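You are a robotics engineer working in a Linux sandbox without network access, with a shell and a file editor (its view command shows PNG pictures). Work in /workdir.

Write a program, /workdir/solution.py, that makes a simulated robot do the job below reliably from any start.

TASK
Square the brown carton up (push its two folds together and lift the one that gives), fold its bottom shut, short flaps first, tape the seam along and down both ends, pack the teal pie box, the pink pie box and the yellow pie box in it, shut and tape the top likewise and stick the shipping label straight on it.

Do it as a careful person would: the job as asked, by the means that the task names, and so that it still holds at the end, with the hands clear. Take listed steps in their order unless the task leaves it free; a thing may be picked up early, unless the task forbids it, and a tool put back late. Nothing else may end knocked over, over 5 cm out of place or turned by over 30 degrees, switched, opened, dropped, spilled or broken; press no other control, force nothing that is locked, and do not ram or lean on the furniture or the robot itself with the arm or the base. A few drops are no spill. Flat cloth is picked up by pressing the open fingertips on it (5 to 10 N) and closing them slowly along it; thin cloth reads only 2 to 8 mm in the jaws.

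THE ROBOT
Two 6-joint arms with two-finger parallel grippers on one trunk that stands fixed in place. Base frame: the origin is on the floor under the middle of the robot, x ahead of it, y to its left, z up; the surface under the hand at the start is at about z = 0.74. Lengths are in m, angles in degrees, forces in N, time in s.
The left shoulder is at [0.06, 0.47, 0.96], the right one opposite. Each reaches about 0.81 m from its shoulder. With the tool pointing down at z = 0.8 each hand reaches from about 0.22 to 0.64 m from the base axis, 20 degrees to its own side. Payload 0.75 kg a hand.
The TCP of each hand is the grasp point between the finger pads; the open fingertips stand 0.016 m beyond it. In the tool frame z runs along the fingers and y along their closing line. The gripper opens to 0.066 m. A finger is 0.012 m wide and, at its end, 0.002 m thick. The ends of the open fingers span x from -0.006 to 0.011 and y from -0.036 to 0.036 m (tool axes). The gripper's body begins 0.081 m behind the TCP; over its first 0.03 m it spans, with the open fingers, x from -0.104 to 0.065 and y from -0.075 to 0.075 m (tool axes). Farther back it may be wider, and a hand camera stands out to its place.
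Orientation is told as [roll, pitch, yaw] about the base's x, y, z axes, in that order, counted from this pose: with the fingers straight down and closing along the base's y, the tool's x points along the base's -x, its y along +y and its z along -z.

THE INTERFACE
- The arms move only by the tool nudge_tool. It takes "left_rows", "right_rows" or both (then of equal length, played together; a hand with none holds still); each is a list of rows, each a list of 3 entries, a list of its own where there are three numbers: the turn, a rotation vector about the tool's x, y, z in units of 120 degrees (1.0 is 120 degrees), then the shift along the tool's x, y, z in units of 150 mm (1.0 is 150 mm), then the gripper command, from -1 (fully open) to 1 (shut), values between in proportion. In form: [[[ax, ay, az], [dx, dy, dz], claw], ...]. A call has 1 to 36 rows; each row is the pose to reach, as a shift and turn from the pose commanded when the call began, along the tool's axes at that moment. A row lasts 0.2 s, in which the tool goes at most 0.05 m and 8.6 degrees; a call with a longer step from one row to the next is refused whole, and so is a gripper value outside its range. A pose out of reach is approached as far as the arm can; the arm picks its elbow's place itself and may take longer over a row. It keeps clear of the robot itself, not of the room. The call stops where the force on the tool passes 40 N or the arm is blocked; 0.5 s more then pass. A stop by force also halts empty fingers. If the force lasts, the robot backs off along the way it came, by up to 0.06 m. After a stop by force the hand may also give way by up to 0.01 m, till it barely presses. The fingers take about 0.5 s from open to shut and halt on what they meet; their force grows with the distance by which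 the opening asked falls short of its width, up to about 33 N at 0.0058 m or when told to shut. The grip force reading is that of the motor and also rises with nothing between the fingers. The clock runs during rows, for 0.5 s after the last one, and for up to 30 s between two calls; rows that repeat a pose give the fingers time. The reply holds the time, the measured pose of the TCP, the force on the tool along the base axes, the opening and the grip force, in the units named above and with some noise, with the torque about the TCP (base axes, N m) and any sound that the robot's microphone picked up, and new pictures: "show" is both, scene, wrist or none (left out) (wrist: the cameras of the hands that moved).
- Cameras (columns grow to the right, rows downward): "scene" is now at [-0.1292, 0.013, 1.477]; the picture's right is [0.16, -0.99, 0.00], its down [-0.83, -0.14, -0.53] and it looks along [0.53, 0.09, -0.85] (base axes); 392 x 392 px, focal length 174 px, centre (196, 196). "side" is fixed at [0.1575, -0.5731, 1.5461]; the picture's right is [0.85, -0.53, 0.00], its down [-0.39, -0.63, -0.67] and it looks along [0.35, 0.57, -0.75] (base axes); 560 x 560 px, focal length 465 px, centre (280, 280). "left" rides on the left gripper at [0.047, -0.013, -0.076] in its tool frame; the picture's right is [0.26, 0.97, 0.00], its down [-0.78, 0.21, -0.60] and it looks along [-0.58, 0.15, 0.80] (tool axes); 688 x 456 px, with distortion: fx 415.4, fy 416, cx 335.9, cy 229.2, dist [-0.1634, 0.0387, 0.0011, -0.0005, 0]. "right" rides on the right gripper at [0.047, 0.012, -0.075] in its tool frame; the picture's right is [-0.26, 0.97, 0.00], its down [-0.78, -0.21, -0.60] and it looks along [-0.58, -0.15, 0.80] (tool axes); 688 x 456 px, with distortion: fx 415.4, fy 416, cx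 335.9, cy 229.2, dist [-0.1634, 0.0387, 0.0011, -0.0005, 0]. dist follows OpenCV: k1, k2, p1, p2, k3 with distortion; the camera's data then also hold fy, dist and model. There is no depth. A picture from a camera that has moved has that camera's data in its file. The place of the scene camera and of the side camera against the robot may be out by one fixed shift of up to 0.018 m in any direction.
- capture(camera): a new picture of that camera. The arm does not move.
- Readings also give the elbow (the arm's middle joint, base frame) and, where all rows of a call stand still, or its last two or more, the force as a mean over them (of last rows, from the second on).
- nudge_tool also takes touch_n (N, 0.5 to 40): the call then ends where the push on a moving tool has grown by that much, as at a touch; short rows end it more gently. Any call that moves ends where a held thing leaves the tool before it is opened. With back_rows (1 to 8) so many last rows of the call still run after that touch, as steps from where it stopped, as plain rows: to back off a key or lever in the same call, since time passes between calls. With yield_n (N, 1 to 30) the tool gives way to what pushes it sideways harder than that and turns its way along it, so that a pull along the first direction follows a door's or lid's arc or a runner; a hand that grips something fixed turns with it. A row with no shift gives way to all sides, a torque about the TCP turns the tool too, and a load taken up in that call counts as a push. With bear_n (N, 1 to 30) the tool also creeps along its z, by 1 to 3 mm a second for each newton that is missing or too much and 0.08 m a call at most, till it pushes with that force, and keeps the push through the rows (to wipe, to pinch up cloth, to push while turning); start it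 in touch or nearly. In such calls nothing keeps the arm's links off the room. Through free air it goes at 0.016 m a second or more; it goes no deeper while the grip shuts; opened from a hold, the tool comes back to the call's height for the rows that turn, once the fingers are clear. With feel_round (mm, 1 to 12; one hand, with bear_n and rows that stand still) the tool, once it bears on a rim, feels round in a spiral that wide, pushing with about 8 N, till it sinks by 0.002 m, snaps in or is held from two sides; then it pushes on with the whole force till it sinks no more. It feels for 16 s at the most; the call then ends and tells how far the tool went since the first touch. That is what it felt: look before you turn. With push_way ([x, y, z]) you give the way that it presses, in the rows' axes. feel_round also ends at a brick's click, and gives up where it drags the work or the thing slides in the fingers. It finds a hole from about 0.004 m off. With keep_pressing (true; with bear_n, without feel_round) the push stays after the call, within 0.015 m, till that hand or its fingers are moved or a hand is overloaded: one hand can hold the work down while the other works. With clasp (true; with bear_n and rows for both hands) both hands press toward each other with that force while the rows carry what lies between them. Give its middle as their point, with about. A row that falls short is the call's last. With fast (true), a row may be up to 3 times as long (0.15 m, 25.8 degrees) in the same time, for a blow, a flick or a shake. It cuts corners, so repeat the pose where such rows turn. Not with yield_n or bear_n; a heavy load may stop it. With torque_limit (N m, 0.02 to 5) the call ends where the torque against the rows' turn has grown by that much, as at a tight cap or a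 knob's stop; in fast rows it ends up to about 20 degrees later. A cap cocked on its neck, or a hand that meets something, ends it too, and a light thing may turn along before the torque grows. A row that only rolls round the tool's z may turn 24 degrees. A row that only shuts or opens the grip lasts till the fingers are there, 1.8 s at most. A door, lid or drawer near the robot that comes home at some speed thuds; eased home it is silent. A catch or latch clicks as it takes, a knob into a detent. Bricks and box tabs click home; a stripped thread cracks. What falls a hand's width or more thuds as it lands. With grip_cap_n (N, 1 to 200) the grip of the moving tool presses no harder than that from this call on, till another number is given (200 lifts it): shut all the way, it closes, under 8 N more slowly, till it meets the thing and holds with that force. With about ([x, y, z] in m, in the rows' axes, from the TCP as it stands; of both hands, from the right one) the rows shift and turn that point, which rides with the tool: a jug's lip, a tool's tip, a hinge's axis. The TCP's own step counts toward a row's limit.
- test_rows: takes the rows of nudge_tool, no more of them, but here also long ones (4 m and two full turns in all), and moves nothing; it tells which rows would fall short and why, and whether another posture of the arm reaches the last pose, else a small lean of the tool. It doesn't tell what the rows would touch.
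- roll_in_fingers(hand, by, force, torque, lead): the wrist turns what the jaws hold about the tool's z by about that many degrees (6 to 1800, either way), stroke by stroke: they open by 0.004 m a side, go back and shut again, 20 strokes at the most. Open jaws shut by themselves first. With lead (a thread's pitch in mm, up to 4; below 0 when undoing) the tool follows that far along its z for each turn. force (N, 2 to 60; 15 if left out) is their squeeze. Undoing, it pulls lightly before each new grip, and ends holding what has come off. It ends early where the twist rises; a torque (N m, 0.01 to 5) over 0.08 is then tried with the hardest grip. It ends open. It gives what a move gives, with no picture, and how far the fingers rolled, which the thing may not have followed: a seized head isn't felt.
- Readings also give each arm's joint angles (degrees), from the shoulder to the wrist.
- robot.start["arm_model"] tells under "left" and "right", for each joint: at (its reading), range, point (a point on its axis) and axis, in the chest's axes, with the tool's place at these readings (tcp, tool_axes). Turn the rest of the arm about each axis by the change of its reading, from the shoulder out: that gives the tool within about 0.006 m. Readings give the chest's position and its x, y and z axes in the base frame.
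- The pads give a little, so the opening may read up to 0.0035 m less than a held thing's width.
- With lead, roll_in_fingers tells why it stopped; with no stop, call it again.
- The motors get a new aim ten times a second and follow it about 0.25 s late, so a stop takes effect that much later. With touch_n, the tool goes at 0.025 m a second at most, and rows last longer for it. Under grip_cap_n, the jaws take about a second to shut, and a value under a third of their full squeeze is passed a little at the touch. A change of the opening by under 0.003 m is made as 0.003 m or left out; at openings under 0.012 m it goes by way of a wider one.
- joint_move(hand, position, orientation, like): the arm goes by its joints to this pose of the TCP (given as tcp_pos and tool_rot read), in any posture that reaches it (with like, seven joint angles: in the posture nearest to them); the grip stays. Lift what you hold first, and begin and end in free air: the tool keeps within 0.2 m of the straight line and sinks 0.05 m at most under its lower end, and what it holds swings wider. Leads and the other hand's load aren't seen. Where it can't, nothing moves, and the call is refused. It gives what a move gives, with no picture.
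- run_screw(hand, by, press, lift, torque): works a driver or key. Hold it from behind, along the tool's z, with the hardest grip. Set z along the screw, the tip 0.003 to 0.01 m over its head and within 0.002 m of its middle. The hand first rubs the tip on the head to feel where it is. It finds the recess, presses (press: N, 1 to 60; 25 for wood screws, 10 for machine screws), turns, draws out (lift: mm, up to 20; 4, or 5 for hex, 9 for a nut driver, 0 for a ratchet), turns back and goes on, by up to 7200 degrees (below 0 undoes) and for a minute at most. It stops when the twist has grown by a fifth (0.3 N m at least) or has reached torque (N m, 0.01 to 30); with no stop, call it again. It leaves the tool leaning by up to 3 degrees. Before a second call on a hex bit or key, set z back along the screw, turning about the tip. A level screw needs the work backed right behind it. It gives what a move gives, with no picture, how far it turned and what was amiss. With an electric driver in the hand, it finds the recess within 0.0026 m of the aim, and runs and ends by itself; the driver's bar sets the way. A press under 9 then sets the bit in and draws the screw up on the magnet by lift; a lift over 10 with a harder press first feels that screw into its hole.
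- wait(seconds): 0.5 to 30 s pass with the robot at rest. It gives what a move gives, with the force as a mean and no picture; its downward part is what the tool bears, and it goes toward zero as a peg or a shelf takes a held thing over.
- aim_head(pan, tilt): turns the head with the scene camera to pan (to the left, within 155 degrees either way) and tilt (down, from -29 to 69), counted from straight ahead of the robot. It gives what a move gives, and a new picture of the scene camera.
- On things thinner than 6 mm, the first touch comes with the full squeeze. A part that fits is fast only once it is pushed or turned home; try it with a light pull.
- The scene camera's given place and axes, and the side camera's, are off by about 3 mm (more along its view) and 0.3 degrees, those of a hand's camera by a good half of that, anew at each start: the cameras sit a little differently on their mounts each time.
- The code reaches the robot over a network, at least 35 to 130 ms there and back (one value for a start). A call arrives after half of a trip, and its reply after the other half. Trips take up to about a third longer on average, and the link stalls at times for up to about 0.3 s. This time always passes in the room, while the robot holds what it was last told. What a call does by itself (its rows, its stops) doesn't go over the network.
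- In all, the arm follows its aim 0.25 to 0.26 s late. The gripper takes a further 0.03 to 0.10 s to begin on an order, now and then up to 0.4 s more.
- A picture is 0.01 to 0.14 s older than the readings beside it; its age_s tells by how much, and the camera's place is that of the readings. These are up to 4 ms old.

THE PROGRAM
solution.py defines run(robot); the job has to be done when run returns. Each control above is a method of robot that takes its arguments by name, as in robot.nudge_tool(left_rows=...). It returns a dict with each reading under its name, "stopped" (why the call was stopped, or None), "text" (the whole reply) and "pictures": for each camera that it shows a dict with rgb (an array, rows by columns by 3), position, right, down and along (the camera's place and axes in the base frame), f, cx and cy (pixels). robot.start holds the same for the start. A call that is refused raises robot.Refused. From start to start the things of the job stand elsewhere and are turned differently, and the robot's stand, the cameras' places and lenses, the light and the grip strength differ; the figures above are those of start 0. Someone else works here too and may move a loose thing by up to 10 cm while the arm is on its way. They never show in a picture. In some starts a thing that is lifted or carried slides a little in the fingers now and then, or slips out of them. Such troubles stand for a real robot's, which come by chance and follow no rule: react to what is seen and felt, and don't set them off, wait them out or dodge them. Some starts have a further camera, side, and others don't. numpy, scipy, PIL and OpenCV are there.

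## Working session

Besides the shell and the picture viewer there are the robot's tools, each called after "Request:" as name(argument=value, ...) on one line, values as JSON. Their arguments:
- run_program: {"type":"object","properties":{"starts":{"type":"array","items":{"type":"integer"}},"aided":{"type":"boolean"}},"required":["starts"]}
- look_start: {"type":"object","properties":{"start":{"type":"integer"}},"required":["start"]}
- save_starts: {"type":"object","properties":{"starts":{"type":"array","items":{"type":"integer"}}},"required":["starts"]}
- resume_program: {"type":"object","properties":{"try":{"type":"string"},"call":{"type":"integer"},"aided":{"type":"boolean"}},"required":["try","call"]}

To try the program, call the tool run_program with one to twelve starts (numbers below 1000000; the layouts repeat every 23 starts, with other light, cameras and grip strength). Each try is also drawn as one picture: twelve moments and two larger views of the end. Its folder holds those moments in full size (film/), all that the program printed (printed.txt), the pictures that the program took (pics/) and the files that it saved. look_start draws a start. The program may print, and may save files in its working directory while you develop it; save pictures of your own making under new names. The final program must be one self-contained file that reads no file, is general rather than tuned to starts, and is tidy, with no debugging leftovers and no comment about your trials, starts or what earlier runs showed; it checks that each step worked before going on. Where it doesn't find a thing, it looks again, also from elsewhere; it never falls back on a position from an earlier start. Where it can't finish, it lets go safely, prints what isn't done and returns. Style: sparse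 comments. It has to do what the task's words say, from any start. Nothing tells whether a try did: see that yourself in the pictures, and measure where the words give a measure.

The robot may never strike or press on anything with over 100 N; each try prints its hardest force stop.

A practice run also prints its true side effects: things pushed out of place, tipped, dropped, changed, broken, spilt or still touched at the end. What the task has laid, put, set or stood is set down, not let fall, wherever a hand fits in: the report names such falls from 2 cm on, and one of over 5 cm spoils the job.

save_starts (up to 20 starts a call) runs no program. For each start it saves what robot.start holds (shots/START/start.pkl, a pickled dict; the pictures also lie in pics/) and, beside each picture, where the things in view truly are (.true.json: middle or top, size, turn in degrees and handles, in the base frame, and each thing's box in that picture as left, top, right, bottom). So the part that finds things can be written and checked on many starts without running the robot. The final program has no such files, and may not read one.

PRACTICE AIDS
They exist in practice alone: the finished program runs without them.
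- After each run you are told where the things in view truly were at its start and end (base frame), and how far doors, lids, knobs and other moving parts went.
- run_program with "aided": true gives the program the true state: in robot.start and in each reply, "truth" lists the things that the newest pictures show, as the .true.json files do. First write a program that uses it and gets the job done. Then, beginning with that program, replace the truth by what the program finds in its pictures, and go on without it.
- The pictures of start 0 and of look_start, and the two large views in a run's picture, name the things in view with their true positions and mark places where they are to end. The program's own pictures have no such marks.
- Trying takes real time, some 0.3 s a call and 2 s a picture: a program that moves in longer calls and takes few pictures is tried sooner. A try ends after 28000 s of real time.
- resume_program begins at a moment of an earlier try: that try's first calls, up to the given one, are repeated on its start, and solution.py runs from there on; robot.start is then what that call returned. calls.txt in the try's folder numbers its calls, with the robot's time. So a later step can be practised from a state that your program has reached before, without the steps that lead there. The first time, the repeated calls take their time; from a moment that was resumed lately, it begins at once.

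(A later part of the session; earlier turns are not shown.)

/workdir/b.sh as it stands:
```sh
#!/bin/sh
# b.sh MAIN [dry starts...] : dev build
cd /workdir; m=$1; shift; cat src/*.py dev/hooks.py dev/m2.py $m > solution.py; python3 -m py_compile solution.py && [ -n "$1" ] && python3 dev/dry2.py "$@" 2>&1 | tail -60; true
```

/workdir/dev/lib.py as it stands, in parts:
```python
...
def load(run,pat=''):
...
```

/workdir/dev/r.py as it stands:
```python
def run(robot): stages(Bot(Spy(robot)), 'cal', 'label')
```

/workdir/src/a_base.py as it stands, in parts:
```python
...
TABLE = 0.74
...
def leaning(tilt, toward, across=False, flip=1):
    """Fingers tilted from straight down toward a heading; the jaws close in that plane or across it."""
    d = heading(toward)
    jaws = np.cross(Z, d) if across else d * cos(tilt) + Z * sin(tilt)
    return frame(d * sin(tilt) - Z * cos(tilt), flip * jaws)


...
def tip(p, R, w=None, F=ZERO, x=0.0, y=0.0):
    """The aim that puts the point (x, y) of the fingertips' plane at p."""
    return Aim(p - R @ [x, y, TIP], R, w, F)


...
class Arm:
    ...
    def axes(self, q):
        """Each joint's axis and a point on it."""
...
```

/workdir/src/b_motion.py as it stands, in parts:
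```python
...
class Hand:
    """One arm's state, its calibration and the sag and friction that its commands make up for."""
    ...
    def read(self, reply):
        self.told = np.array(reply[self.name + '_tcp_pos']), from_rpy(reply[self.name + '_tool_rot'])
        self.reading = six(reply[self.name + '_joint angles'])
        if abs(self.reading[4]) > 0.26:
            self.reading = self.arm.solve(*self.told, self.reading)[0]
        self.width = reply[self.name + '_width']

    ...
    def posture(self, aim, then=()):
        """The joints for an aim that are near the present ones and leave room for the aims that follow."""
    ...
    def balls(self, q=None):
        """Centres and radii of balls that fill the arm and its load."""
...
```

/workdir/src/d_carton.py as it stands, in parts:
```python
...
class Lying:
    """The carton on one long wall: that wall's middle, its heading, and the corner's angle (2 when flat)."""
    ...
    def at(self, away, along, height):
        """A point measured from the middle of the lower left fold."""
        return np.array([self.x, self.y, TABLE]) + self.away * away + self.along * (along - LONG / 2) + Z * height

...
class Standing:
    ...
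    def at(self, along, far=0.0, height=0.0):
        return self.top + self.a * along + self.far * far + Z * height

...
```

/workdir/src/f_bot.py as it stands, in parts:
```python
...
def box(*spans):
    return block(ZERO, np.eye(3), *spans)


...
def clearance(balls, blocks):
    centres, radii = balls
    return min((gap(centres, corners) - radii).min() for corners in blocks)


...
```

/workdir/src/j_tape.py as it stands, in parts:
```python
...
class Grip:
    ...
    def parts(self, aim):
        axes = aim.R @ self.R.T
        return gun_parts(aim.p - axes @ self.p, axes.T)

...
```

```bash
cd /workdir && cat src/k_pack.py src/l_label.py; cat lg.sh; cat dev/dry2.py; cat dev/agg.py
```

```text
# ---------------------------------------------------------------- turning back and packing

def clasp(x, y, z, line, turn, dip, gap=0.0, force=5.0):
    """Both open grippers astride opposite upright edges; line runs from the right hand to the left one."""
    spun = about(heading(line), turn)
    aims = []
    for side in (1, -1):
        out = heading(line) * side
        R = frame(-out * cos(dip) - spun[:, 2] * sin(dip), -spun @ heading(line + 90))
        corner = (-0.004 if R[:, 0] @ out > 0 else 0.006) * min(1, abs(dip) / 9)
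        aims.append(tip(np.array([x, y, z]) + out * (0.105 + gap), R, 0.066, -out * force, x=corner))
    return tuple(aims)


def turn_back(bot):
    """Lifts the carton between both hands and turns it on to its taped bottom."""
    carton = bot.carton
    if not carton.inverted:
        return
    x, y, line = max(0.385, bot.edge + 0.075), -0.11, 100
    keys = [(carton.x, carton.y, TABLE + 0.088, carton.yaw - 28, 0, 33), (carton.x, carton.y, TABLE + 0.11, carton.yaw - 28, 0, 30),
            (x, y, TABLE + 0.19, line, 0, 10), (x, y, TABLE + 0.19, line, -90, 0), (x, y, TABLE + 0.19, line, -180, -10),
            (x, y, TABLE + 0.11, line, -180, -35), (x, y, TABLE + 0.087, line, -180, -35)]
    paths = dict(zip(HANDS, zip(*sweep_of(clasp, keys, 0.01, 4))))

    def both(key, gap=0.0, force=0.0):
        return dict(zip(HANDS, clasp(*key, gap, force)))

    for name, aim in both(keys[0], 0.02).items():
        bot.travel(name, aim.up(0.13), paths[name])
    still_there(bot)
    bot.go(**both(keys[0], 0.02))
    bot.go(step=0.015, **both(keys[0], 0.006))
    bot.settle(*HANDS)
    bot.left.firm = bot.right.firm = True
    try:
        bot.go(hold=2, **both(keys[0], force=5))
        bot.follow(**paths)
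        bot.go(hold=1, **both(keys[-1]))
    finally:
        bot.left.firm = bot.right.firm = False
    bot.carton = Standing(x, y, line - 32, 90, 0, 0, 0, 0, inverted=False)
    bot.go(**both(keys[-1], 0.05))
    bot.withdraw(0.11, left=ZERO, right=ZERO)
    look(bot, *HANDS, also=[carton])
    need(not bot.carton.inverted, 'the carton did not turn over')


def packing_place(bot):
    """Near the pie boxes, but with room for the hand that picks them."""
    nearest_pie = min(bot.pies[colour][1] for colour in PIES if colour not in bot.packed)
    return max(0.345, bot.edge + 0.06), min(-0.045, nearest_pie - 0.162), 0


def open_for_packing(bot):
    """Turns the carton across, and bends its right long flap outward to make room for the gripper."""
    find_pies(bot)
    goal = packing_place(bot)
    for _ in range(3):
        bot.carton = bot.carton.facing(0)
        if near_to(bot.carton, goal, (0.012, 0.012, 7)):
            break
        slide(bot, goal, 1, -0.078, [(goal[0] + 0.01, min(goal[1], -0.1), 0)] if abs(bot.carton.yaw) > 15 else [])
        let_go(bot, 'right')
        look(bot, *HANDS)
    carton = bot.carton
    if carton.flaps[FAR] > -33:
        bend_flap(bot, -97, -50)
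        need(bot.carton.flaps[FAR] <= -33, 'the flap did not stay open')


def bend_flap(bot, to, rest):
    """The left hand holds the near flap while the right one bends the far flap to an angle and back to its rest."""
    carton = bot.carton
    angles = [(carton.flaps[FAR],), (to,), (rest,)]
    path = sweep_of(lambda angle: flap_pinch(carton, 1, angle, -0.078), angles)
    pinch(bot, 'right', flap_pinch(carton, 1, carton.flaps[FAR], -0.078), path)
    pinch(bot, 'left', flap_pinch(carton, -1, carton.flaps[NEAR], 0.035, -15), check=False)
    bot.follow(right=path, left=[bot.left.aim.pushing(-2 * Z)])
    bot.carton = carton.with_flaps(far=rest)
    for name in HANDS:
        let_go(bot, name)
    look(bot, *HANDS)


def pie_hold(centre, yaw, tilt=0.0, lean=7, w=0.0):
    """The jaws across a pie box, the camera toward yaw; tilt turns the box about its length."""
    axes = about(heading(yaw), tilt)
    return tip(centre + axes @ (0.003 * Z - 0.003 * heading(yaw)), axes @ leaning(lean, yaw + 180, True, -1), w)


def take_pie(bot, colour):
    for _ in range(3):
        place = bot.pies[colour]
        centre = np.r_[place[:2], PIE_LEVEL]
        yaws = [nearest(place[2], 90, 360) + by for by in (0, -180, 180)]
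        options = [(bot.room(bot.left, bot.left.posture(pie_hold(centre, yaw, w=0.066).up(0.05))), yaw) for yaw in yaws if -40 < yaw < 220]
        yaw = max(options, key=lambda option: min(option[0], 0.02) - abs(option[1] - 90) / 1e4)[1]
        bot.travel('left', pie_hold(centre, yaw, w=0.066).up(0.14).moved(0.05 * heading(yaw + 180)))
        closer = find(bot.view('left'), PIES[colour], place, 0.16, bot.carton.parts())
        if closer is None:
            find_pies(bot)
            continue
        note_pie(bot, colour, closer)
        if norm(closer[:2] - place[:2]) < 0.02:
            break
    else:
        raise Trouble('the %s pie box was not seen from close by' % colour)
    aim = pie_hold(np.r_[closer[:2], PIE_LEVEL], nearest(closer[2], yaw, 180), w=0.066)
    bot.go(left=aim.up(0.03))
    bot.settle('left')
    bot.go(step=0.012, left=aim)
    bot.settle('left')
    bot.grip('left', 0, 5, grip_cap_n=6)
    need(0.042 < bot.left.width < 0.052, 'the fingers missed the %s pie box' % colour)
    del bot.things[colour]
    bot.left.carry(1.0, (pie_parts(closer)[0] - aim.p) @ aim.R)
    bot.go(step=0.012, left=bot.left.aim.up(0.04))
    bot.go(left=bot.left.aim.up(0.13))


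def pack_pie(bot, colour):
    if colour in bot.packed:
        return
    along, tilt, height = ((0.05, -18, 0.0335), (-0.05, 18, 0.0335), (0, 0, 0.0225))[len(bot.packed)]
    look(bot, 'right')
    take_pie(bot, colour)
    still_there(bot)
    carton = bot.carton

    def held(along, near, height, tilt, lean, w=0.0):
        centre = carton.at(along, -near) * [1, 1, 0] + Z * (TABLE + height)
        return pie_hold(centre, carton.yaw + 90, tilt, lean, w)

    way = [(0, 0.1, 0.215, 0, 18), (0, 0.005, 0.215, 0, 18), (0, -0.004, 0.19, 0, 16), (along, -0.005, 0.12, tilt, 7),
           (along, -0.005, height + 0.02, tilt, 7)]
    bot.travel('left', held(*way[0]), [held(*key) for key in way])
    bot.follow(left=sweep_of(held, way[:4]))
    bot.settle('left')
    bot.go(step=0.02, left=held(*way[4]))
    bot.settle('left')
    bot.go(step=0.007, hold=1, left=held(along, -0.005, height, tilt, 7))
    need(bot.left.width > 0.042, 'the %s pie box slipped out of the fingers' % colour)
    bot.left.carry()
    bot.grip('left', 0.057)
    bot.packed.append(colour)
    bot.follow(left=sweep_of(lambda *key: held(*key, 0.057), way[::-1]))


def ready_top(bot):
    """Bends the opened flap back, and turns the carton to where it is shut."""
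    carton = bot.carton.facing(0)
    if min(carton.flaps[FAR], carton.flaps[NEAR]) < -25:
        look(bot, *HANDS)
        bot.carton = bot.carton.facing(0)
        bend_flap(bot, 22, -3)
    bot.carton = bot.carton.facing(WORK[2] - 180)
    if not near_to(bot.carton, (*WORK[:2], WORK[2] - 180), (0.03, 0.03, 12)):
        slide(bot, (*WORK[:2], WORK[2] - 180), 1, 0, [(bot.carton.x + 0.015, -0.1, bot.carton.yaw)])
        let_go(bot, 'right')
        look(bot, *HANDS)
    bring_to_work(bot)


# ---------------------------------------------------------------- the label

LABEL_OFF = 0.037


def stick_label(bot):
    """Lifts the label by its free end, lays it along the far flap, other end first, and dabs it down."""
    carton = bot.carton = bot.carton.facing(WORK[2])
    find_label(bot)

    def taking(into, height=0.0, w=0.0):
        edge = np.r_[bot.label[:2], LABEL_LEVEL]
        return tip(edge + heading(bot.label[2]) * into + Z * height, leaning(70, bot.label[2]), w)

    def laying(along, height, w=0.0):
        return tip(carton.at(along, LABEL_OFF, height), leaning(62, carton.yaw + 180), w)

    def dabbing(along, height=0.004, down=0.0):
        return tip(carton.at(along, LABEL_OFF, height), leaning(35, carton.yaw, True), 0.04, -down * Z)

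    def dab(along):
        bot.go(right=dabbing(along, 0.022))
        bot.touch(right=dabbing(along, down=4))
        bot.go(right=dabbing(along, 0.022))

    bot.travel('left', taking(-0.05, 0.06, 0.03), [taking(0), laying(0.05, 0.05), laying(0.05, 0.01)])
    bot.go(left=taking(-0.03, 0, 0.03))
    bot.settle('left')
    bot.view('left')
    bot.go(step=0.01, left=taking(0.014, 0, 0.03))
    bot.settle('left')
    bot.grip('left', 0, 3, grip_cap_n=200)
    bot.follow(left=sweep_of(taking, [(0.014, 0), (0.016, 0.015), (0.014, 0.04), (0.005, 0.08), (-0.02, 0.12)], 0.008))
    bot.left.carry(0, box((-0.038, 0.038), (-0.035, 0.035), (0, 0.115)))
    bot.travel('left', laying(0.03, 0.12))
    bot.left.carry()
    still_there(bot)
    keys = [(0.022, 0.09), (0.024, 0.068), (0.034, 0.045), (0.041, 0.025), (0.043, 0.009)]
    bot.go(left=laying(*keys[0]))
    bot.settle('left')
    bot.follow(left=sweep_of(laying, keys, 0.006))
    bot.travel('right', dabbing(-0.04, 0.1))
    for along in (-0.04, -0.015):
        dab(along)
    bot.go(hold=1, left=laying(0.043, 0.011, 0.006))
    bot.go(step=0.008, left=laying(0.085, 0.012, 0.006))
    bot.go(left=laying(0.15, 0.08, 0.03))
    for along in (0.015, 0.042):
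        dab(along)
    bot.go(right=dabbing(0, 0.1))
    look(bot, *HANDS)


#!/bin/sh
# lg.sh RUN [regex] [tail]
for d in /workdir/runs/$1*; do echo "== ${d##*/}"; grep -E "${2:-.}" $d/log.txt | grep -v -E "^c[0-9]+ +(fit|KEEP)" | sed 's/  */ /g; s/\[ /[/g' | tail -${3:-30} | cut -c1-${4:-200}; done
# dry run of solution.py with an ideal robot and perception that returns what is expected
import pickle,sys,os,numpy as np,traceback,time
sys.path.insert(0,'/workdir/dev'); from truths import truths
src=open('/workdir/solution.py').read(); os.makedirs('/tmp/dry',exist_ok=True); os.chdir('/tmp/dry')
LAY=pickle.load(open('/workdir/dev/layouts.pkl','rb'))
def one(s):
    st=pickle.load(open('/workdir/shots/%d/start.pkl'%s,'rb')); G={'DRY':True}; exec(compile(src,'solution.py','exec'),G); T=truths(s); B=[]; out=[]
    G.update(LAY=LAY[s],TT=T,OUT=out); exec(open('/workdir/dev/dryhooks.py').read(),G)
    class Fake:
        class Refused(Exception): pass
        def __init__(f): f.start=st; f.d=dict(st,text='',stopped=None)
        def move(f,**k):
            d=f.d=dict(f.d)
            for h,b in G['BOT'][0].hands.items():
                q=b.q-b.offset; p,R=b.arm.pose(q); d[h+'_tcp_pos']=p.tolist(); d[h+'_tool_rot']=G['to_rpy'](R).tolist(); d[h+'_joint angles']=np.degrees(np.insert(q,2,0)).tolist(); d[h+'_width']=G['dry_width'](b)
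            d['text']=G['dry_text'](); return d
        nudge_tool=joint_move=wait=move
        def capture(f,camera): return st
        def aim_head(f,pan,tilt): return f.d
    t=time.time(); G['run'](Fake()); L=open('log.txt').read().split('\n')
    print(s,'c%d'%G['NC'][0],' | '.join(G['dry_report']()+[l[:200] for l in L if 'TROUBLE' in l or 'NOTE' in l]))
    if any('Traceback' in l for l in L): print('\n'.join(L[-9:])); sys.exit()
for s in sys.argv[1:] or range(23): one(int(s))
import sys,re,collections
W=collections.defaultdict(dict)
for l in sys.stdin:
    m=re.match(r'(\d+) c\d+ ?(.*)',l)
    if not m: print(l[:200].rstrip()); continue
    for it in m[2].split(' | '):
        if 'TROUBLE' in it or 'NOTE' in it: print(m[1],it); continue
        t=it.split()
        for k,v in zip(t[1::2],t[2::2]): d=W[(t[0].rstrip('b'),re.sub('teal|pink|yellow','pie',k))]; d[m[1]]=(max if 'short' in k else min)(int(v),d.get(m[1],int(v)))
for (w,k),d in sorted(W.items(),key=lambda x:int(x[0][0].split(':')[1])):
    o=sorted(d.items(),key=lambda x:x[1]*(-1 if 'short' in k else 1)); print(w,k,'n%d'%len(d),' '.join('%s:%d'%x for x in o[:4]))
```

```bash
cd /workdir && cat dev/dryhooks.py && cat dev/lib.py && ./b.sh dev/r.py && time (python3 dev/dry2.py $(seq 0 22) | python3 dev/agg.py)
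```

```text
import traceback
BOT=[None]; WORST={}
_init=Bot.__init__
def __init__(s,r): _init(s,r); BOT[0]=s
Bot.__init__=__init__
View.balance=lambda s,w:None
def table_white(v): return 1
def table_edge(v): return LAY['edge']
def fit(shape,guess,spread,*a,**k): return Fit(np.array(guess,float),np.array(spread)*0.1,1.0,200)
def misfit(*a): return 0
def find(view,kind,*a):
    if kind is FLAT: t=TT['brown carton'][0]; return np.r_[t['centre'][:2],t['yaw']]
    if kind is GUN: return LAY['gun']
    if kind is LABEL: t=TT['shipping label'][0]; return np.r_[np.array(t['centre'][:2])-heading(t['yaw']+90)[:2]*0.057,t['yaw']+90]
    P=sorted(TT['pie box'],key=lambda t:norm(t['centre'][:2]-LAY['pies']['teal'][:2])); t=P[list(PIES.values()).index(kind)]; return np.r_[t['centre'][:2],t['yaw']%180]
def dry_width(h):
    if h.w: return h.w
    n=[f.name for f in traceback.extract_stack()]
    return 0.022 if 'take_gun' in n or h.weight>1.5 else 0.047 if 'pack_pie' in n else 0.0023
_drag=drag_flat
def drag_flat(bot):
    global look
    _l=look
    def look(bot,*n):
        bot.carton=Lying(*flat_place(bot),2); _l(bot,*n)
    try: _drag(bot)
    finally: look=_l
def touch(s,depth=0,**aims):
    s.go(**aims); return [ZERO]*len(aims)
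Bot.touch=touch
def dry_text(): return ''
def _where():
    fs=[f for f in traceback.extract_stack() if f.filename=='solution.py']; tr=any(f.name=='travel' for f in fs)
    fs=[f for f in fs if f.name not in('go','follow','swing','jump','settle','grip','attempt','wrapped','travel','face','touch','withdraw','pinch','let_go','play','dab','_short')]
    if fs[-1].name=='run' and len(fs)>1: fs.pop()
    return ('T/' if tr else '')+'%s:%d%s'%(fs[-1].name[:9],fs[-1].lineno,'b' if TAG[0].endswith('2') else '')
def _check(bot,paths):
    w=_where(); n=max(map(len,paths.values())); first=True
    def bad(k,v,lim):
        if v<lim: WORST.setdefault(w,{})[k]=min(WORST.get(w,{}).get(k,9),v)
    for i in sorted({*range(0,n,2),n-1}):
        B={}
        for name,h in bot.hands.items():
            q,wd,_=paths[name][min(i,len(paths[name])-1)] if name in paths else (h.q,None,0); old=h.w; h.w=old if wd is None else wd; ld=h.load; h.load=ld[:0]; B[name]=h.balls(q); h.w=old; h.load=ld
            if name not in paths: continue
            bad(name[0]+'lim%d'%(h.arm.room(q).argmin()+1),h.arm.room(q).min(),0.08); bad(name[0]+'sing',abs(q[4]),0.1)
            for k,t in bot.things.items(): bad(name[0]+':'+k,clearance(B[name],t),-0.006 if k=='table' else 0.004)
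            if bot.carton and w.startswith('T/') and i: bad(name[0]+':carton',clearance(B[name],bot.carton.parts()),0.008)
        (a,r),(b,s)=B.values(); bad('arms',(np.linalg.norm(a[::2,None]-b[::2],axis=-1)-r[::2,None]-s[::2]).min(),0.02)
_run=Mover.run; _jump=Mover.jump
def _r(s,paths,**o): _check(s,paths); _run(s,paths,**o)
def _j(s,h,q):
    ok=WORST.copy(); _check(s,{h.name:[(v,None,0) for v in np.linspace(h.q,q,16)]}); WORST.get(_where(),{}).pop(h.name[0]+'sing',0); _jump(s,h,q)
Mover.run=_r; Mover.jump=_j
def dry_report(): return [k+' '+' '.join('%s %.0f'%(a,b*1e3) for a,b in v.items()) for k,v in WORST.items() if v]

def _short(h,aims):
    w=_where()
    for a in aims:
        d=norm(h.arm.pose(h.arm.solve(a.p,a.R,h.q)[0])[0]-a.p)
        if d>0.0015: WORST.setdefault(w,{})[h.name[0]+'short']=max(WORST.get(w,{}).get(h.name[0]+'short',0),d)
_follow=Mover.follow; _travel=Bot.travel
def follow(s,options=None,**paths):
    for n,p in paths.items(): _short(s.hands[n],p)
    _follow(s,options,**paths)
def travel(s,name,aim,then=()): _short(s.hands[name],[aim]); _travel(s,name,aim,then)
Mover.follow=follow; Bot.travel=travel
import sys,glob,pickle,os,time
sys.path.insert(0,'/workdir/dev'); from truths import truths
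for _f in sorted(glob.glob('/workdir/src/*.py')): exec(compile(open(_f).read(),_f,'exec'))
np.set_printoptions(precision=4,suppress=True,linewidth=200)
def shot(s):
    st=pickle.load(open('/workdir/shots/%d/start.pkl'%s,'rb')); hs=[Hand(h,st) for h in HANDS]; v=View('scene',st['pictures']['scene'])
    sp=[h.spheres() for h in hs]; v.balance(table_white([v]),np.concatenate([a for a,_ in sp]),np.concatenate([r for _,r in sp])); return st,v
def draw(v,parts=None,tint=BROWN,k=1,span=None,crop=None,gain=1.2):
    im=np.clip(v.rgb[...,::-1]*gain,0,255).astype(np.uint8); im[v.hidden>0.5,0]=120
    im=cv2.resize(im,None,fx=k,fy=k,interpolation=cv2.INTER_CUBIC); P=lambda p:tuple(int(round(((c+0.5)*k-0.5)*16)) for c in p)
    if parts is not None and v.depth(np.concatenate(parts)).min()>0.02:
        sp,n=v.outline(parts)
        if len(sp):
            px=v.pixel(spot_points(np.concatenate(parts),sp)); m,g,o=v.edges(px,n,span or v.blur*1.5,tint)
            for a,b,c,d in zip(px,m,g,o):
                cv2.circle(im,P(a),20,(0,255,0) if c else (0,0,255) if d else (255,255,0),-1,cv2.LINE_AA,4)
                if c: cv2.line(im,P(a),P(b),(255,0,255),1,cv2.LINE_AA,4)
    if crop is not None:
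        c=v.pixel(crop[0]); x,y=int(c[0]*k),int(c[1]*k); w,h=crop[1]; im=cv2.copyMakeBorder(im,h,h,w,w,0)[y+h//2:y+h//2+h,x+w//2:x+w//2+w]
    return im
def sheet(I,cols,f='/tmp/m.png',names=None):
    h=max(i.shape[0] for i in I); w=max(i.shape[1] for i in I); I=[cv2.copyMakeBorder(i,0,h-i.shape[0],0,w-i.shape[1],0) for i in I]
    for i,n in zip(I,names or []): cv2.putText(i,str(n),(3,14),0,.5,(0,255,255))
    I+=[I[0]*0]*(-len(I)%cols); cv2.imwrite(f,np.vstack([np.hstack(I[k:k+cols]) for k in range(0,len(I),cols)]))

def load(run,pat=''):
    V=[]
    for f in sorted(glob.glob('/workdir/runs/%s/v/*%s*.pkl'%(run,pat))):
        d=pickle.load(open(f,'rb')); v=View.__new__(View); v.__dict__.update(d['view']); v.rgb=cv2.imdecode(v.rgb,1); v.hidden=np.zeros(v.rgb.shape[:2],np.float32); v.truth=d['truth']; v.file=os.path.basename(f); v.carton=d['carton']; v.white=d['white']
        if not hasattr(v,'arms'):
            b=state(run,'cal'); v.arms=[]
            if v.name in HANDS: h=b.hands[v.name]; h.reading=v.reading; b.place(v); v.arms=h.bodies()
        if v.name in v.white: v.balance(v.white[v.name])
        V.append(v)
    return V
def unpack_state(o):
    if isinstance(o, tuple) and len(o) == 3 and isinstance(o[0], str) and o[0] == '@':
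        c = globals()[o[1]]; x = c.__new__(c); x.__dict__.update(unpack_state(o[2])); return x
    if isinstance(o, dict): return {k: unpack_state(v) for k, v in o.items()}
    return o
def state(run,name):
    n,d=pickle.load(open('/workdir/runs/%s/%s.state'%(run,name),'rb')); bot=Bot.__new__(Bot); bot.__dict__.update(unpack_state(d)); bot.left,bot.right=bot.hands['left'],bot.hands['right']; return bot
def resid(v,parts,tint=BROWN,span=3):
    sp,n=v.outline(parts); px=v.pixel(spot_points(np.concatenate(parts),sp)); m,g,o=v.edges(px,n,span,tint); r=((m-px)*n).sum(1); return r[g],g.sum(),(g|o).sum()
0 c522 TROUBLE tape2 the right hand cannot reach its place [1702, 1625, 420, 65, 402, 24]
10 c295 TROUBLE tape the right hand cannot reach its place [1710, 1647, 420, 65, 402, 24]
14 c255 TROUBLE tape the right hand cannot reach its place [1702, 1626, 420, 65, 402, 24]
15 c293 TROUBLE tape the right hand cannot reach its place [1710, 1647, 420, 65, 402, 24]
19 c295 TROUBLE tape the right hand cannot reach its place [1710, 1647, 420, 65, 402, 24]
T/look:1170 arms n18 2:14 3:14 5:14 7:14
T/look:1170 rlim4 n1 11:68
T/drag_flat:1219 lsing n12 10:4 7:16 11:46 18:48
drag_flat:1221 lsing n13 11:10 0:12 18:12 4:13
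drag_flat:1221 l:pie n4 4:3 7:3 13:3 18:3
drag_flat:1222 lsing n13 0:1 9:1 17:8 14:9
drag_flat:1222 l:pie n5 4:-12 7:-4 13:-4 18:-4
drag_flat:1224 lsing n21 5:0 13:1 14:2 1:3
drag_flat:1224 l:pie n14 11:-12 19:-12 1:-9 4:-8
drag_flat:1226 lsing n21 13:1 2:9 6:9 0:10
drag_flat:1226 l:pie n12 11:-12 19:-12 1:-9 9:-7
lift_fold:1252 llim2 n21 13:41 6:45 2:46 0:49
lift_fold:1252 r:gun n3 17:-5 5:2 9:2
lift_fold:1253 llim2 n21 13:47 2:52 6:52 8:55
lift_fold:1253 r:gun n3 17:-5 5:2 9:2
lift_fold:1256 llim2 n21 13:33 6:38 2:39 0:43
lift_fold:1257 llim2 n21 13:25 6:31 2:32 8:35
lift_fold:1259 r:gun n2 17:-1 9:2
lift_fold:1264 llim2 n21 13:25 6:31 2:32 8:35
push_fold:1291 l:pie n1 19:3
push_fold:1292 l:pie n3 19:2 1:4 11:4
push_fold:1299 r:gun n5 8:3 14:3 20:3 21:3
push_fold:1301 l:pie n3 19:-2 4:2 11:4
push_fold:1301 r:gun n5 8:3 14:3 20:3 21:3
push_fold:1304 l:pie n4 19:-2 4:-1 11:1 1:2
turn_over:1367 arms n23 13:17 0:18 1:18 2:18
shut_long:1559 rshort n23 0:12 1:12 2:12 3:12
shut_long:1568 lshort n23 2:3 3:3 4:3 5:3
T/take_gun:1617 rlim6 n9 0:-672 14:-460 11:-284 1:-268
take_gun:1625 rlim6 n8 14:-771 11:-281 1:-259 15:-246
take_gun:1626 rlim6 n3 1:-137 11:-68 19:29
take_gun:1626 rsing n4 11:49 15:54 19:70 10:88
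take_gun:1628 r:gun n22 0:-11 1:-11 2:-11 3:-11
take_gun:1628 rlim6 n1 1:43
take_gun:1628 rsing n3 11:49 19:70 10:88
take_gun:1632 rlim6 n10 11:-423 15:-411 1:-372 19:-352
take_gun:1632 rsing n3 11:47 15:63 19:96
T/return_gu:1644 rlim4 n3 1:-43 13:13 2:77
return_gu:1645 rlim4 n1 1:-12
return_gu:1645 rlim6 n1 10:19
return_gu:1647 rlim4 n1 1:31
return_gu:1647 rsing n3 11:24 1:71 13:97
return_gu:1647 rlim6 n1 11:-146
return_gu:1649 rsing n3 1:37 13:76 11:82
return_gu:1650 rsing n2 1:37 13:76
return_gu:1651 rsing n3 1:64 11:70 13:94
return_gu:1651 rlim4 n1 11:68
T/shut_and_:1704 rlim6 n10 11:-438 15:-428 1:-404 19:-374
bend_flap:1793 arms n19 0:1 1:1 2:1 3:1
T/take_pie:1813 llim6 n2 8:-155 11:75
take_pie:1813 lshort n1 12:6
take_pie:1824 llim6 n1 8:-170
take_pie:1826 llim6 n1 8:-172
take_pie:1826 l:feeder n1 12:1
take_pie:1828 l:pie n19 0:-15 1:-15 2:-15 3:-15
take_pie:1828 llim6 n1 8:-172
take_pie:1832 llim6 n1 8:-172
take_pie:1833 llim6 n1 8:-168
T/pack_pie:1851 llim6 n1 8:-163
pack_pie:1852 lshort n3 13:9 2:7 6:7
pack_pie:1854 llim2 n3 13:-9 2:13 6:13
pack_pie:1856 llim2 n3 13:-42 6:-5 2:-4
pack_pie:1859 llim2 n3 13:-42 6:-5 2:-4
pack_pie:1861 lshort n3 13:9 2:7 6:7
pack_pie:1861 llim2 n3 6:19 13:19 2:20
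T/stick_lab:1904 l:carton n1 4:-1
stick_lab:1905 llim2 n1 4:2
stick_lab:1908 llim2 n1 4:-68
stick_lab:1910 l:feeder n18 1:-2 2:-2 3:-2 4:-2
stick_lab:1910 llim2 n1 4:-68
stick_lab:1911 llim2 n1 4:-51
stick_lab:1920 rshort n18 1:2 2:2 3:2 4:2
real	4m20.474s
user	4m15.332s
sys	0m0.742s
```

```bash
cd /workdir && cat > /tmp/t1.py <<'E'
exec(open('/workdir/dev/lib.py').read())
st=pickle.load(open('/workdir/shots/22/start.pkl','rb')); L=Hand('left',st); L.w=0
for x in (.47,):
 for along,az,lean in [(.125,-3,48),(.115,-3,48),(.105,-3,48),(.09,-3,48),(.125,-7,48),(.115,-6,48),(.125,-3,44),(.125,-15,44),(.115,0,48),(.105,3,48)]:
  flat=Lying(x,-.075,-90,2)
  a=tip(flat.at(-.118,along,.0045),flat.axes@leaning(lean,az,flip=-1),0); q=L.posture(a); B=L.balls(q)
  B=(B[0][(B[0][:,2]>TABLE+.03)],B[1][(B[0][:,2]>TABLE+.03)])
  print(along,az,lean,np.degrees(q).round(0),[round(1e3*clearance(B,Lying(x,-.075,-90,c).parts())) for c in range(15,110,10)], round(1e3*clearance(L.balls(q),[box((-0.5, 0.16), (-0.7, 0.7), (0, 0.825))])))
E
python3 /tmp/t1.py; grep -n "def crack" -A32 dev/st.py | cut -c1-220
```

```text
0.125 -3 48 [ 77.  68.  47. 126. -62.  10.] [8, 16, 22, 10, 8, 18, 24, 28, 28, 24] 27
0.115 -3 48 [ 77.  65.  53. 125. -60.  12.] [9, 15, 21, 10, 8, 18, 24, 28, 28, 24] 27
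0.105 -3 48 [ 76.  63.  58. 123. -58.  15.] [9, 12, 18, 10, 9, 18, 24, 28, 28, 24] 27
0.09 -3 48 [ 76.  60.  64. 121. -56.  18.] [10, 8, 16, 11, 9, 15, 24, 28, 28, 24] 27
0.125 -7 48 [ 76.  65.  53. 124. -57.  10.] [7, 14, 20, 10, 7, 17, 24, 27, 27, 24] 27
0.115 -6 48 [ 76.  63.  57. 123. -56.  12.] [8, 14, 20, 10, 7, 17, 24, 27, 27, 24] 27
0.125 -3 44 [ 76.  67.  46. 131. -62.   5.] [6, 13, 18, 8, 5, 11, 17, 20, 20, 17] 40
0.125 -15 44 [ 74.  60.  61. 126. -47.   4.] [3, 7, 11, 8, 1, 9, 13, 17, 17, 13] 43
0.115 0 48 [ 77.  68.  48. 126. -64.  12.] [9, 16, 22, 10, 9, 19, 25, 29, 29, 25] 27
0.105 3 48 [ 77.  67.  49. 127. -66.  14.] [8, 13, 20, 10, 8, 18, 24, 28, 28, 24] 27
16:def crack(b,c,yaw,top=105):
17-    W,A=frame(c,yaw); RL=A@lean(48,-3,sg=-1); RR=A@lean(45,90,sg=1); w=0.06; X=-0.065; S=0.125
18-    b.jmove('left',tip(W(-0.125,S,0.10),RL)['p'],RL); b.jmove('right',tip(W(X,0.375,0.08),RR,-w/2)['p'],RR)
19-    b.go(left=tip(W(-0.133,S,0.025),RL,w=0), right=tip(W(X,0.375,0.025),RR,-w/2,w=w))
20-    b.go(left=tip(W(-0.133,S,0.007),RL), right=tip(W(X,0.375,0.002),RR,-w/2),step=0.006,hold=1); tp(b,'a'); b.settle('left',tol=0.001); tp(b,'a')
21-    for x in (-0.129,-0.125,-0.121):
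22-        b.go(left=tip(W(x,S,0.007),RL),step=0.002,hold=1); tp(b,'b'); b.settle('left',tries=1)
23-    b.go(left=tip(W(-0.12,S,0.004),RL,F=A@[1,0,-8]),step=0.002,hold=1); tp(b,'press')
24-    b.go(right=tip(W(X,0.352,0.002),RR,-w/2),step=0.004)
25-    def P(a):
26-        r=np.interp(a,[0,30],[0.142,0.132]); a=np.radians(a)
27-        return tip(W(X,0.21+r*np.cos(a)+0.0035*np.sin(a),0.0035+r*np.sin(a)-0.0035*np.cos(a)),RR,-w/2,w=w)
28-    b.play({'right':[row(P(t)) for t in np.r_[np.linspace(1,top,21),np.linspace(top-5,38,10)]]}); tp(b,'held')
29-    b.go(right=dict(by=A@[0,-0.05,0.0]),left=dict(F=O3,by=A@[-0.005,0,0.008])); b.go(left=dict(by=A@[-0.01,0.03,0.08]))
30-def square(b,c,yaw,th,shift,top=152):
31-    W,A=frame(c,yaw); RL=A@lean(25,-90,True,1); t=np.radians(th); s0=0.014/np.tan(t)-0.005
32-    b.go(right=dict(by=A@[0.065,-shift,0.07]),left=dict(by=[0,0.05,0.08]))
33-    b.jgo(left=tip(W(0,-0.015,0.09),RL,w=0.06)); b.go(left=tip(W(0,-0.012,0.014),RL,x=-0.004),step=0.02)
34-    RL=A@lean(50,-90,True,1)
35-    b.go(left=tip(W(0,s0+shift,0.016),RL,x=-0.004),step=0.012); b.show('shift',['left'],q=True)
36-    T=things(b); ang(b); c,yaw=T['']['centre'],T['']['yaw']; W,A=frame(c,yaw)
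37-    s=straddle(W,A,th); b.go(right=dict(s,p=s['p']-s['R'][:,2]*0.05,w=0.06)); b.go(right=s,step=0.01)
38-    ts=np.linspace(th,92,12); rr=[straddle(W,A,t) for t in ts]
39-    b.play({'right':[row(d,1.5*d['R'][:,2]) for d in rr],'left':[row(tip(W(0,0.014/np.tan(np.radians(t))-0.004,0.016),RL,x=-0.004,w=0.06)) for t in ts]}); b.show('92'); b.cap('side'); ang(b)
40-    b.go(right=dict(F=[0,0,-4])); b.go(left=dict(by=A@[0,0.04,0.03])); b.go(left=dict(by=A@[-0.1,0.12,0.12])); ang(b)
41-    b.play({'right':[row(straddle(W,A,t),Z*-np.interp(t,[92,130],[4,1.5])) for t in np.linspace(92,top,13)]}); b.show('top',['right']); b.cap('side'); ang(b)
42-    b.play({'right':[row(straddle(W,A,t),Z*-np.interp(t,[92,130],[0,1])) for t in np.linspace(top,88,13)]}); ang(b)
43-    b.go(right=dict(by=A@[0,-0.04,0.04],F=O3)); b.cap('side'); ang(b)
44-def pose(b,cams=('side','scene'),dry=None):
45-    if DRY: return dry
46-    T=things(b,cams); g=lambda k: np.array(T[k]['centre'])
47-    # model positions in the carton frame, with shear
48-    th=np.radians(np.mean([T[k]['now'] for k in('left wall','right wall') if k in T] or [180-T['back wall']['now']])); e=np.array([-np.cos(th),np.sin(th),0])
```

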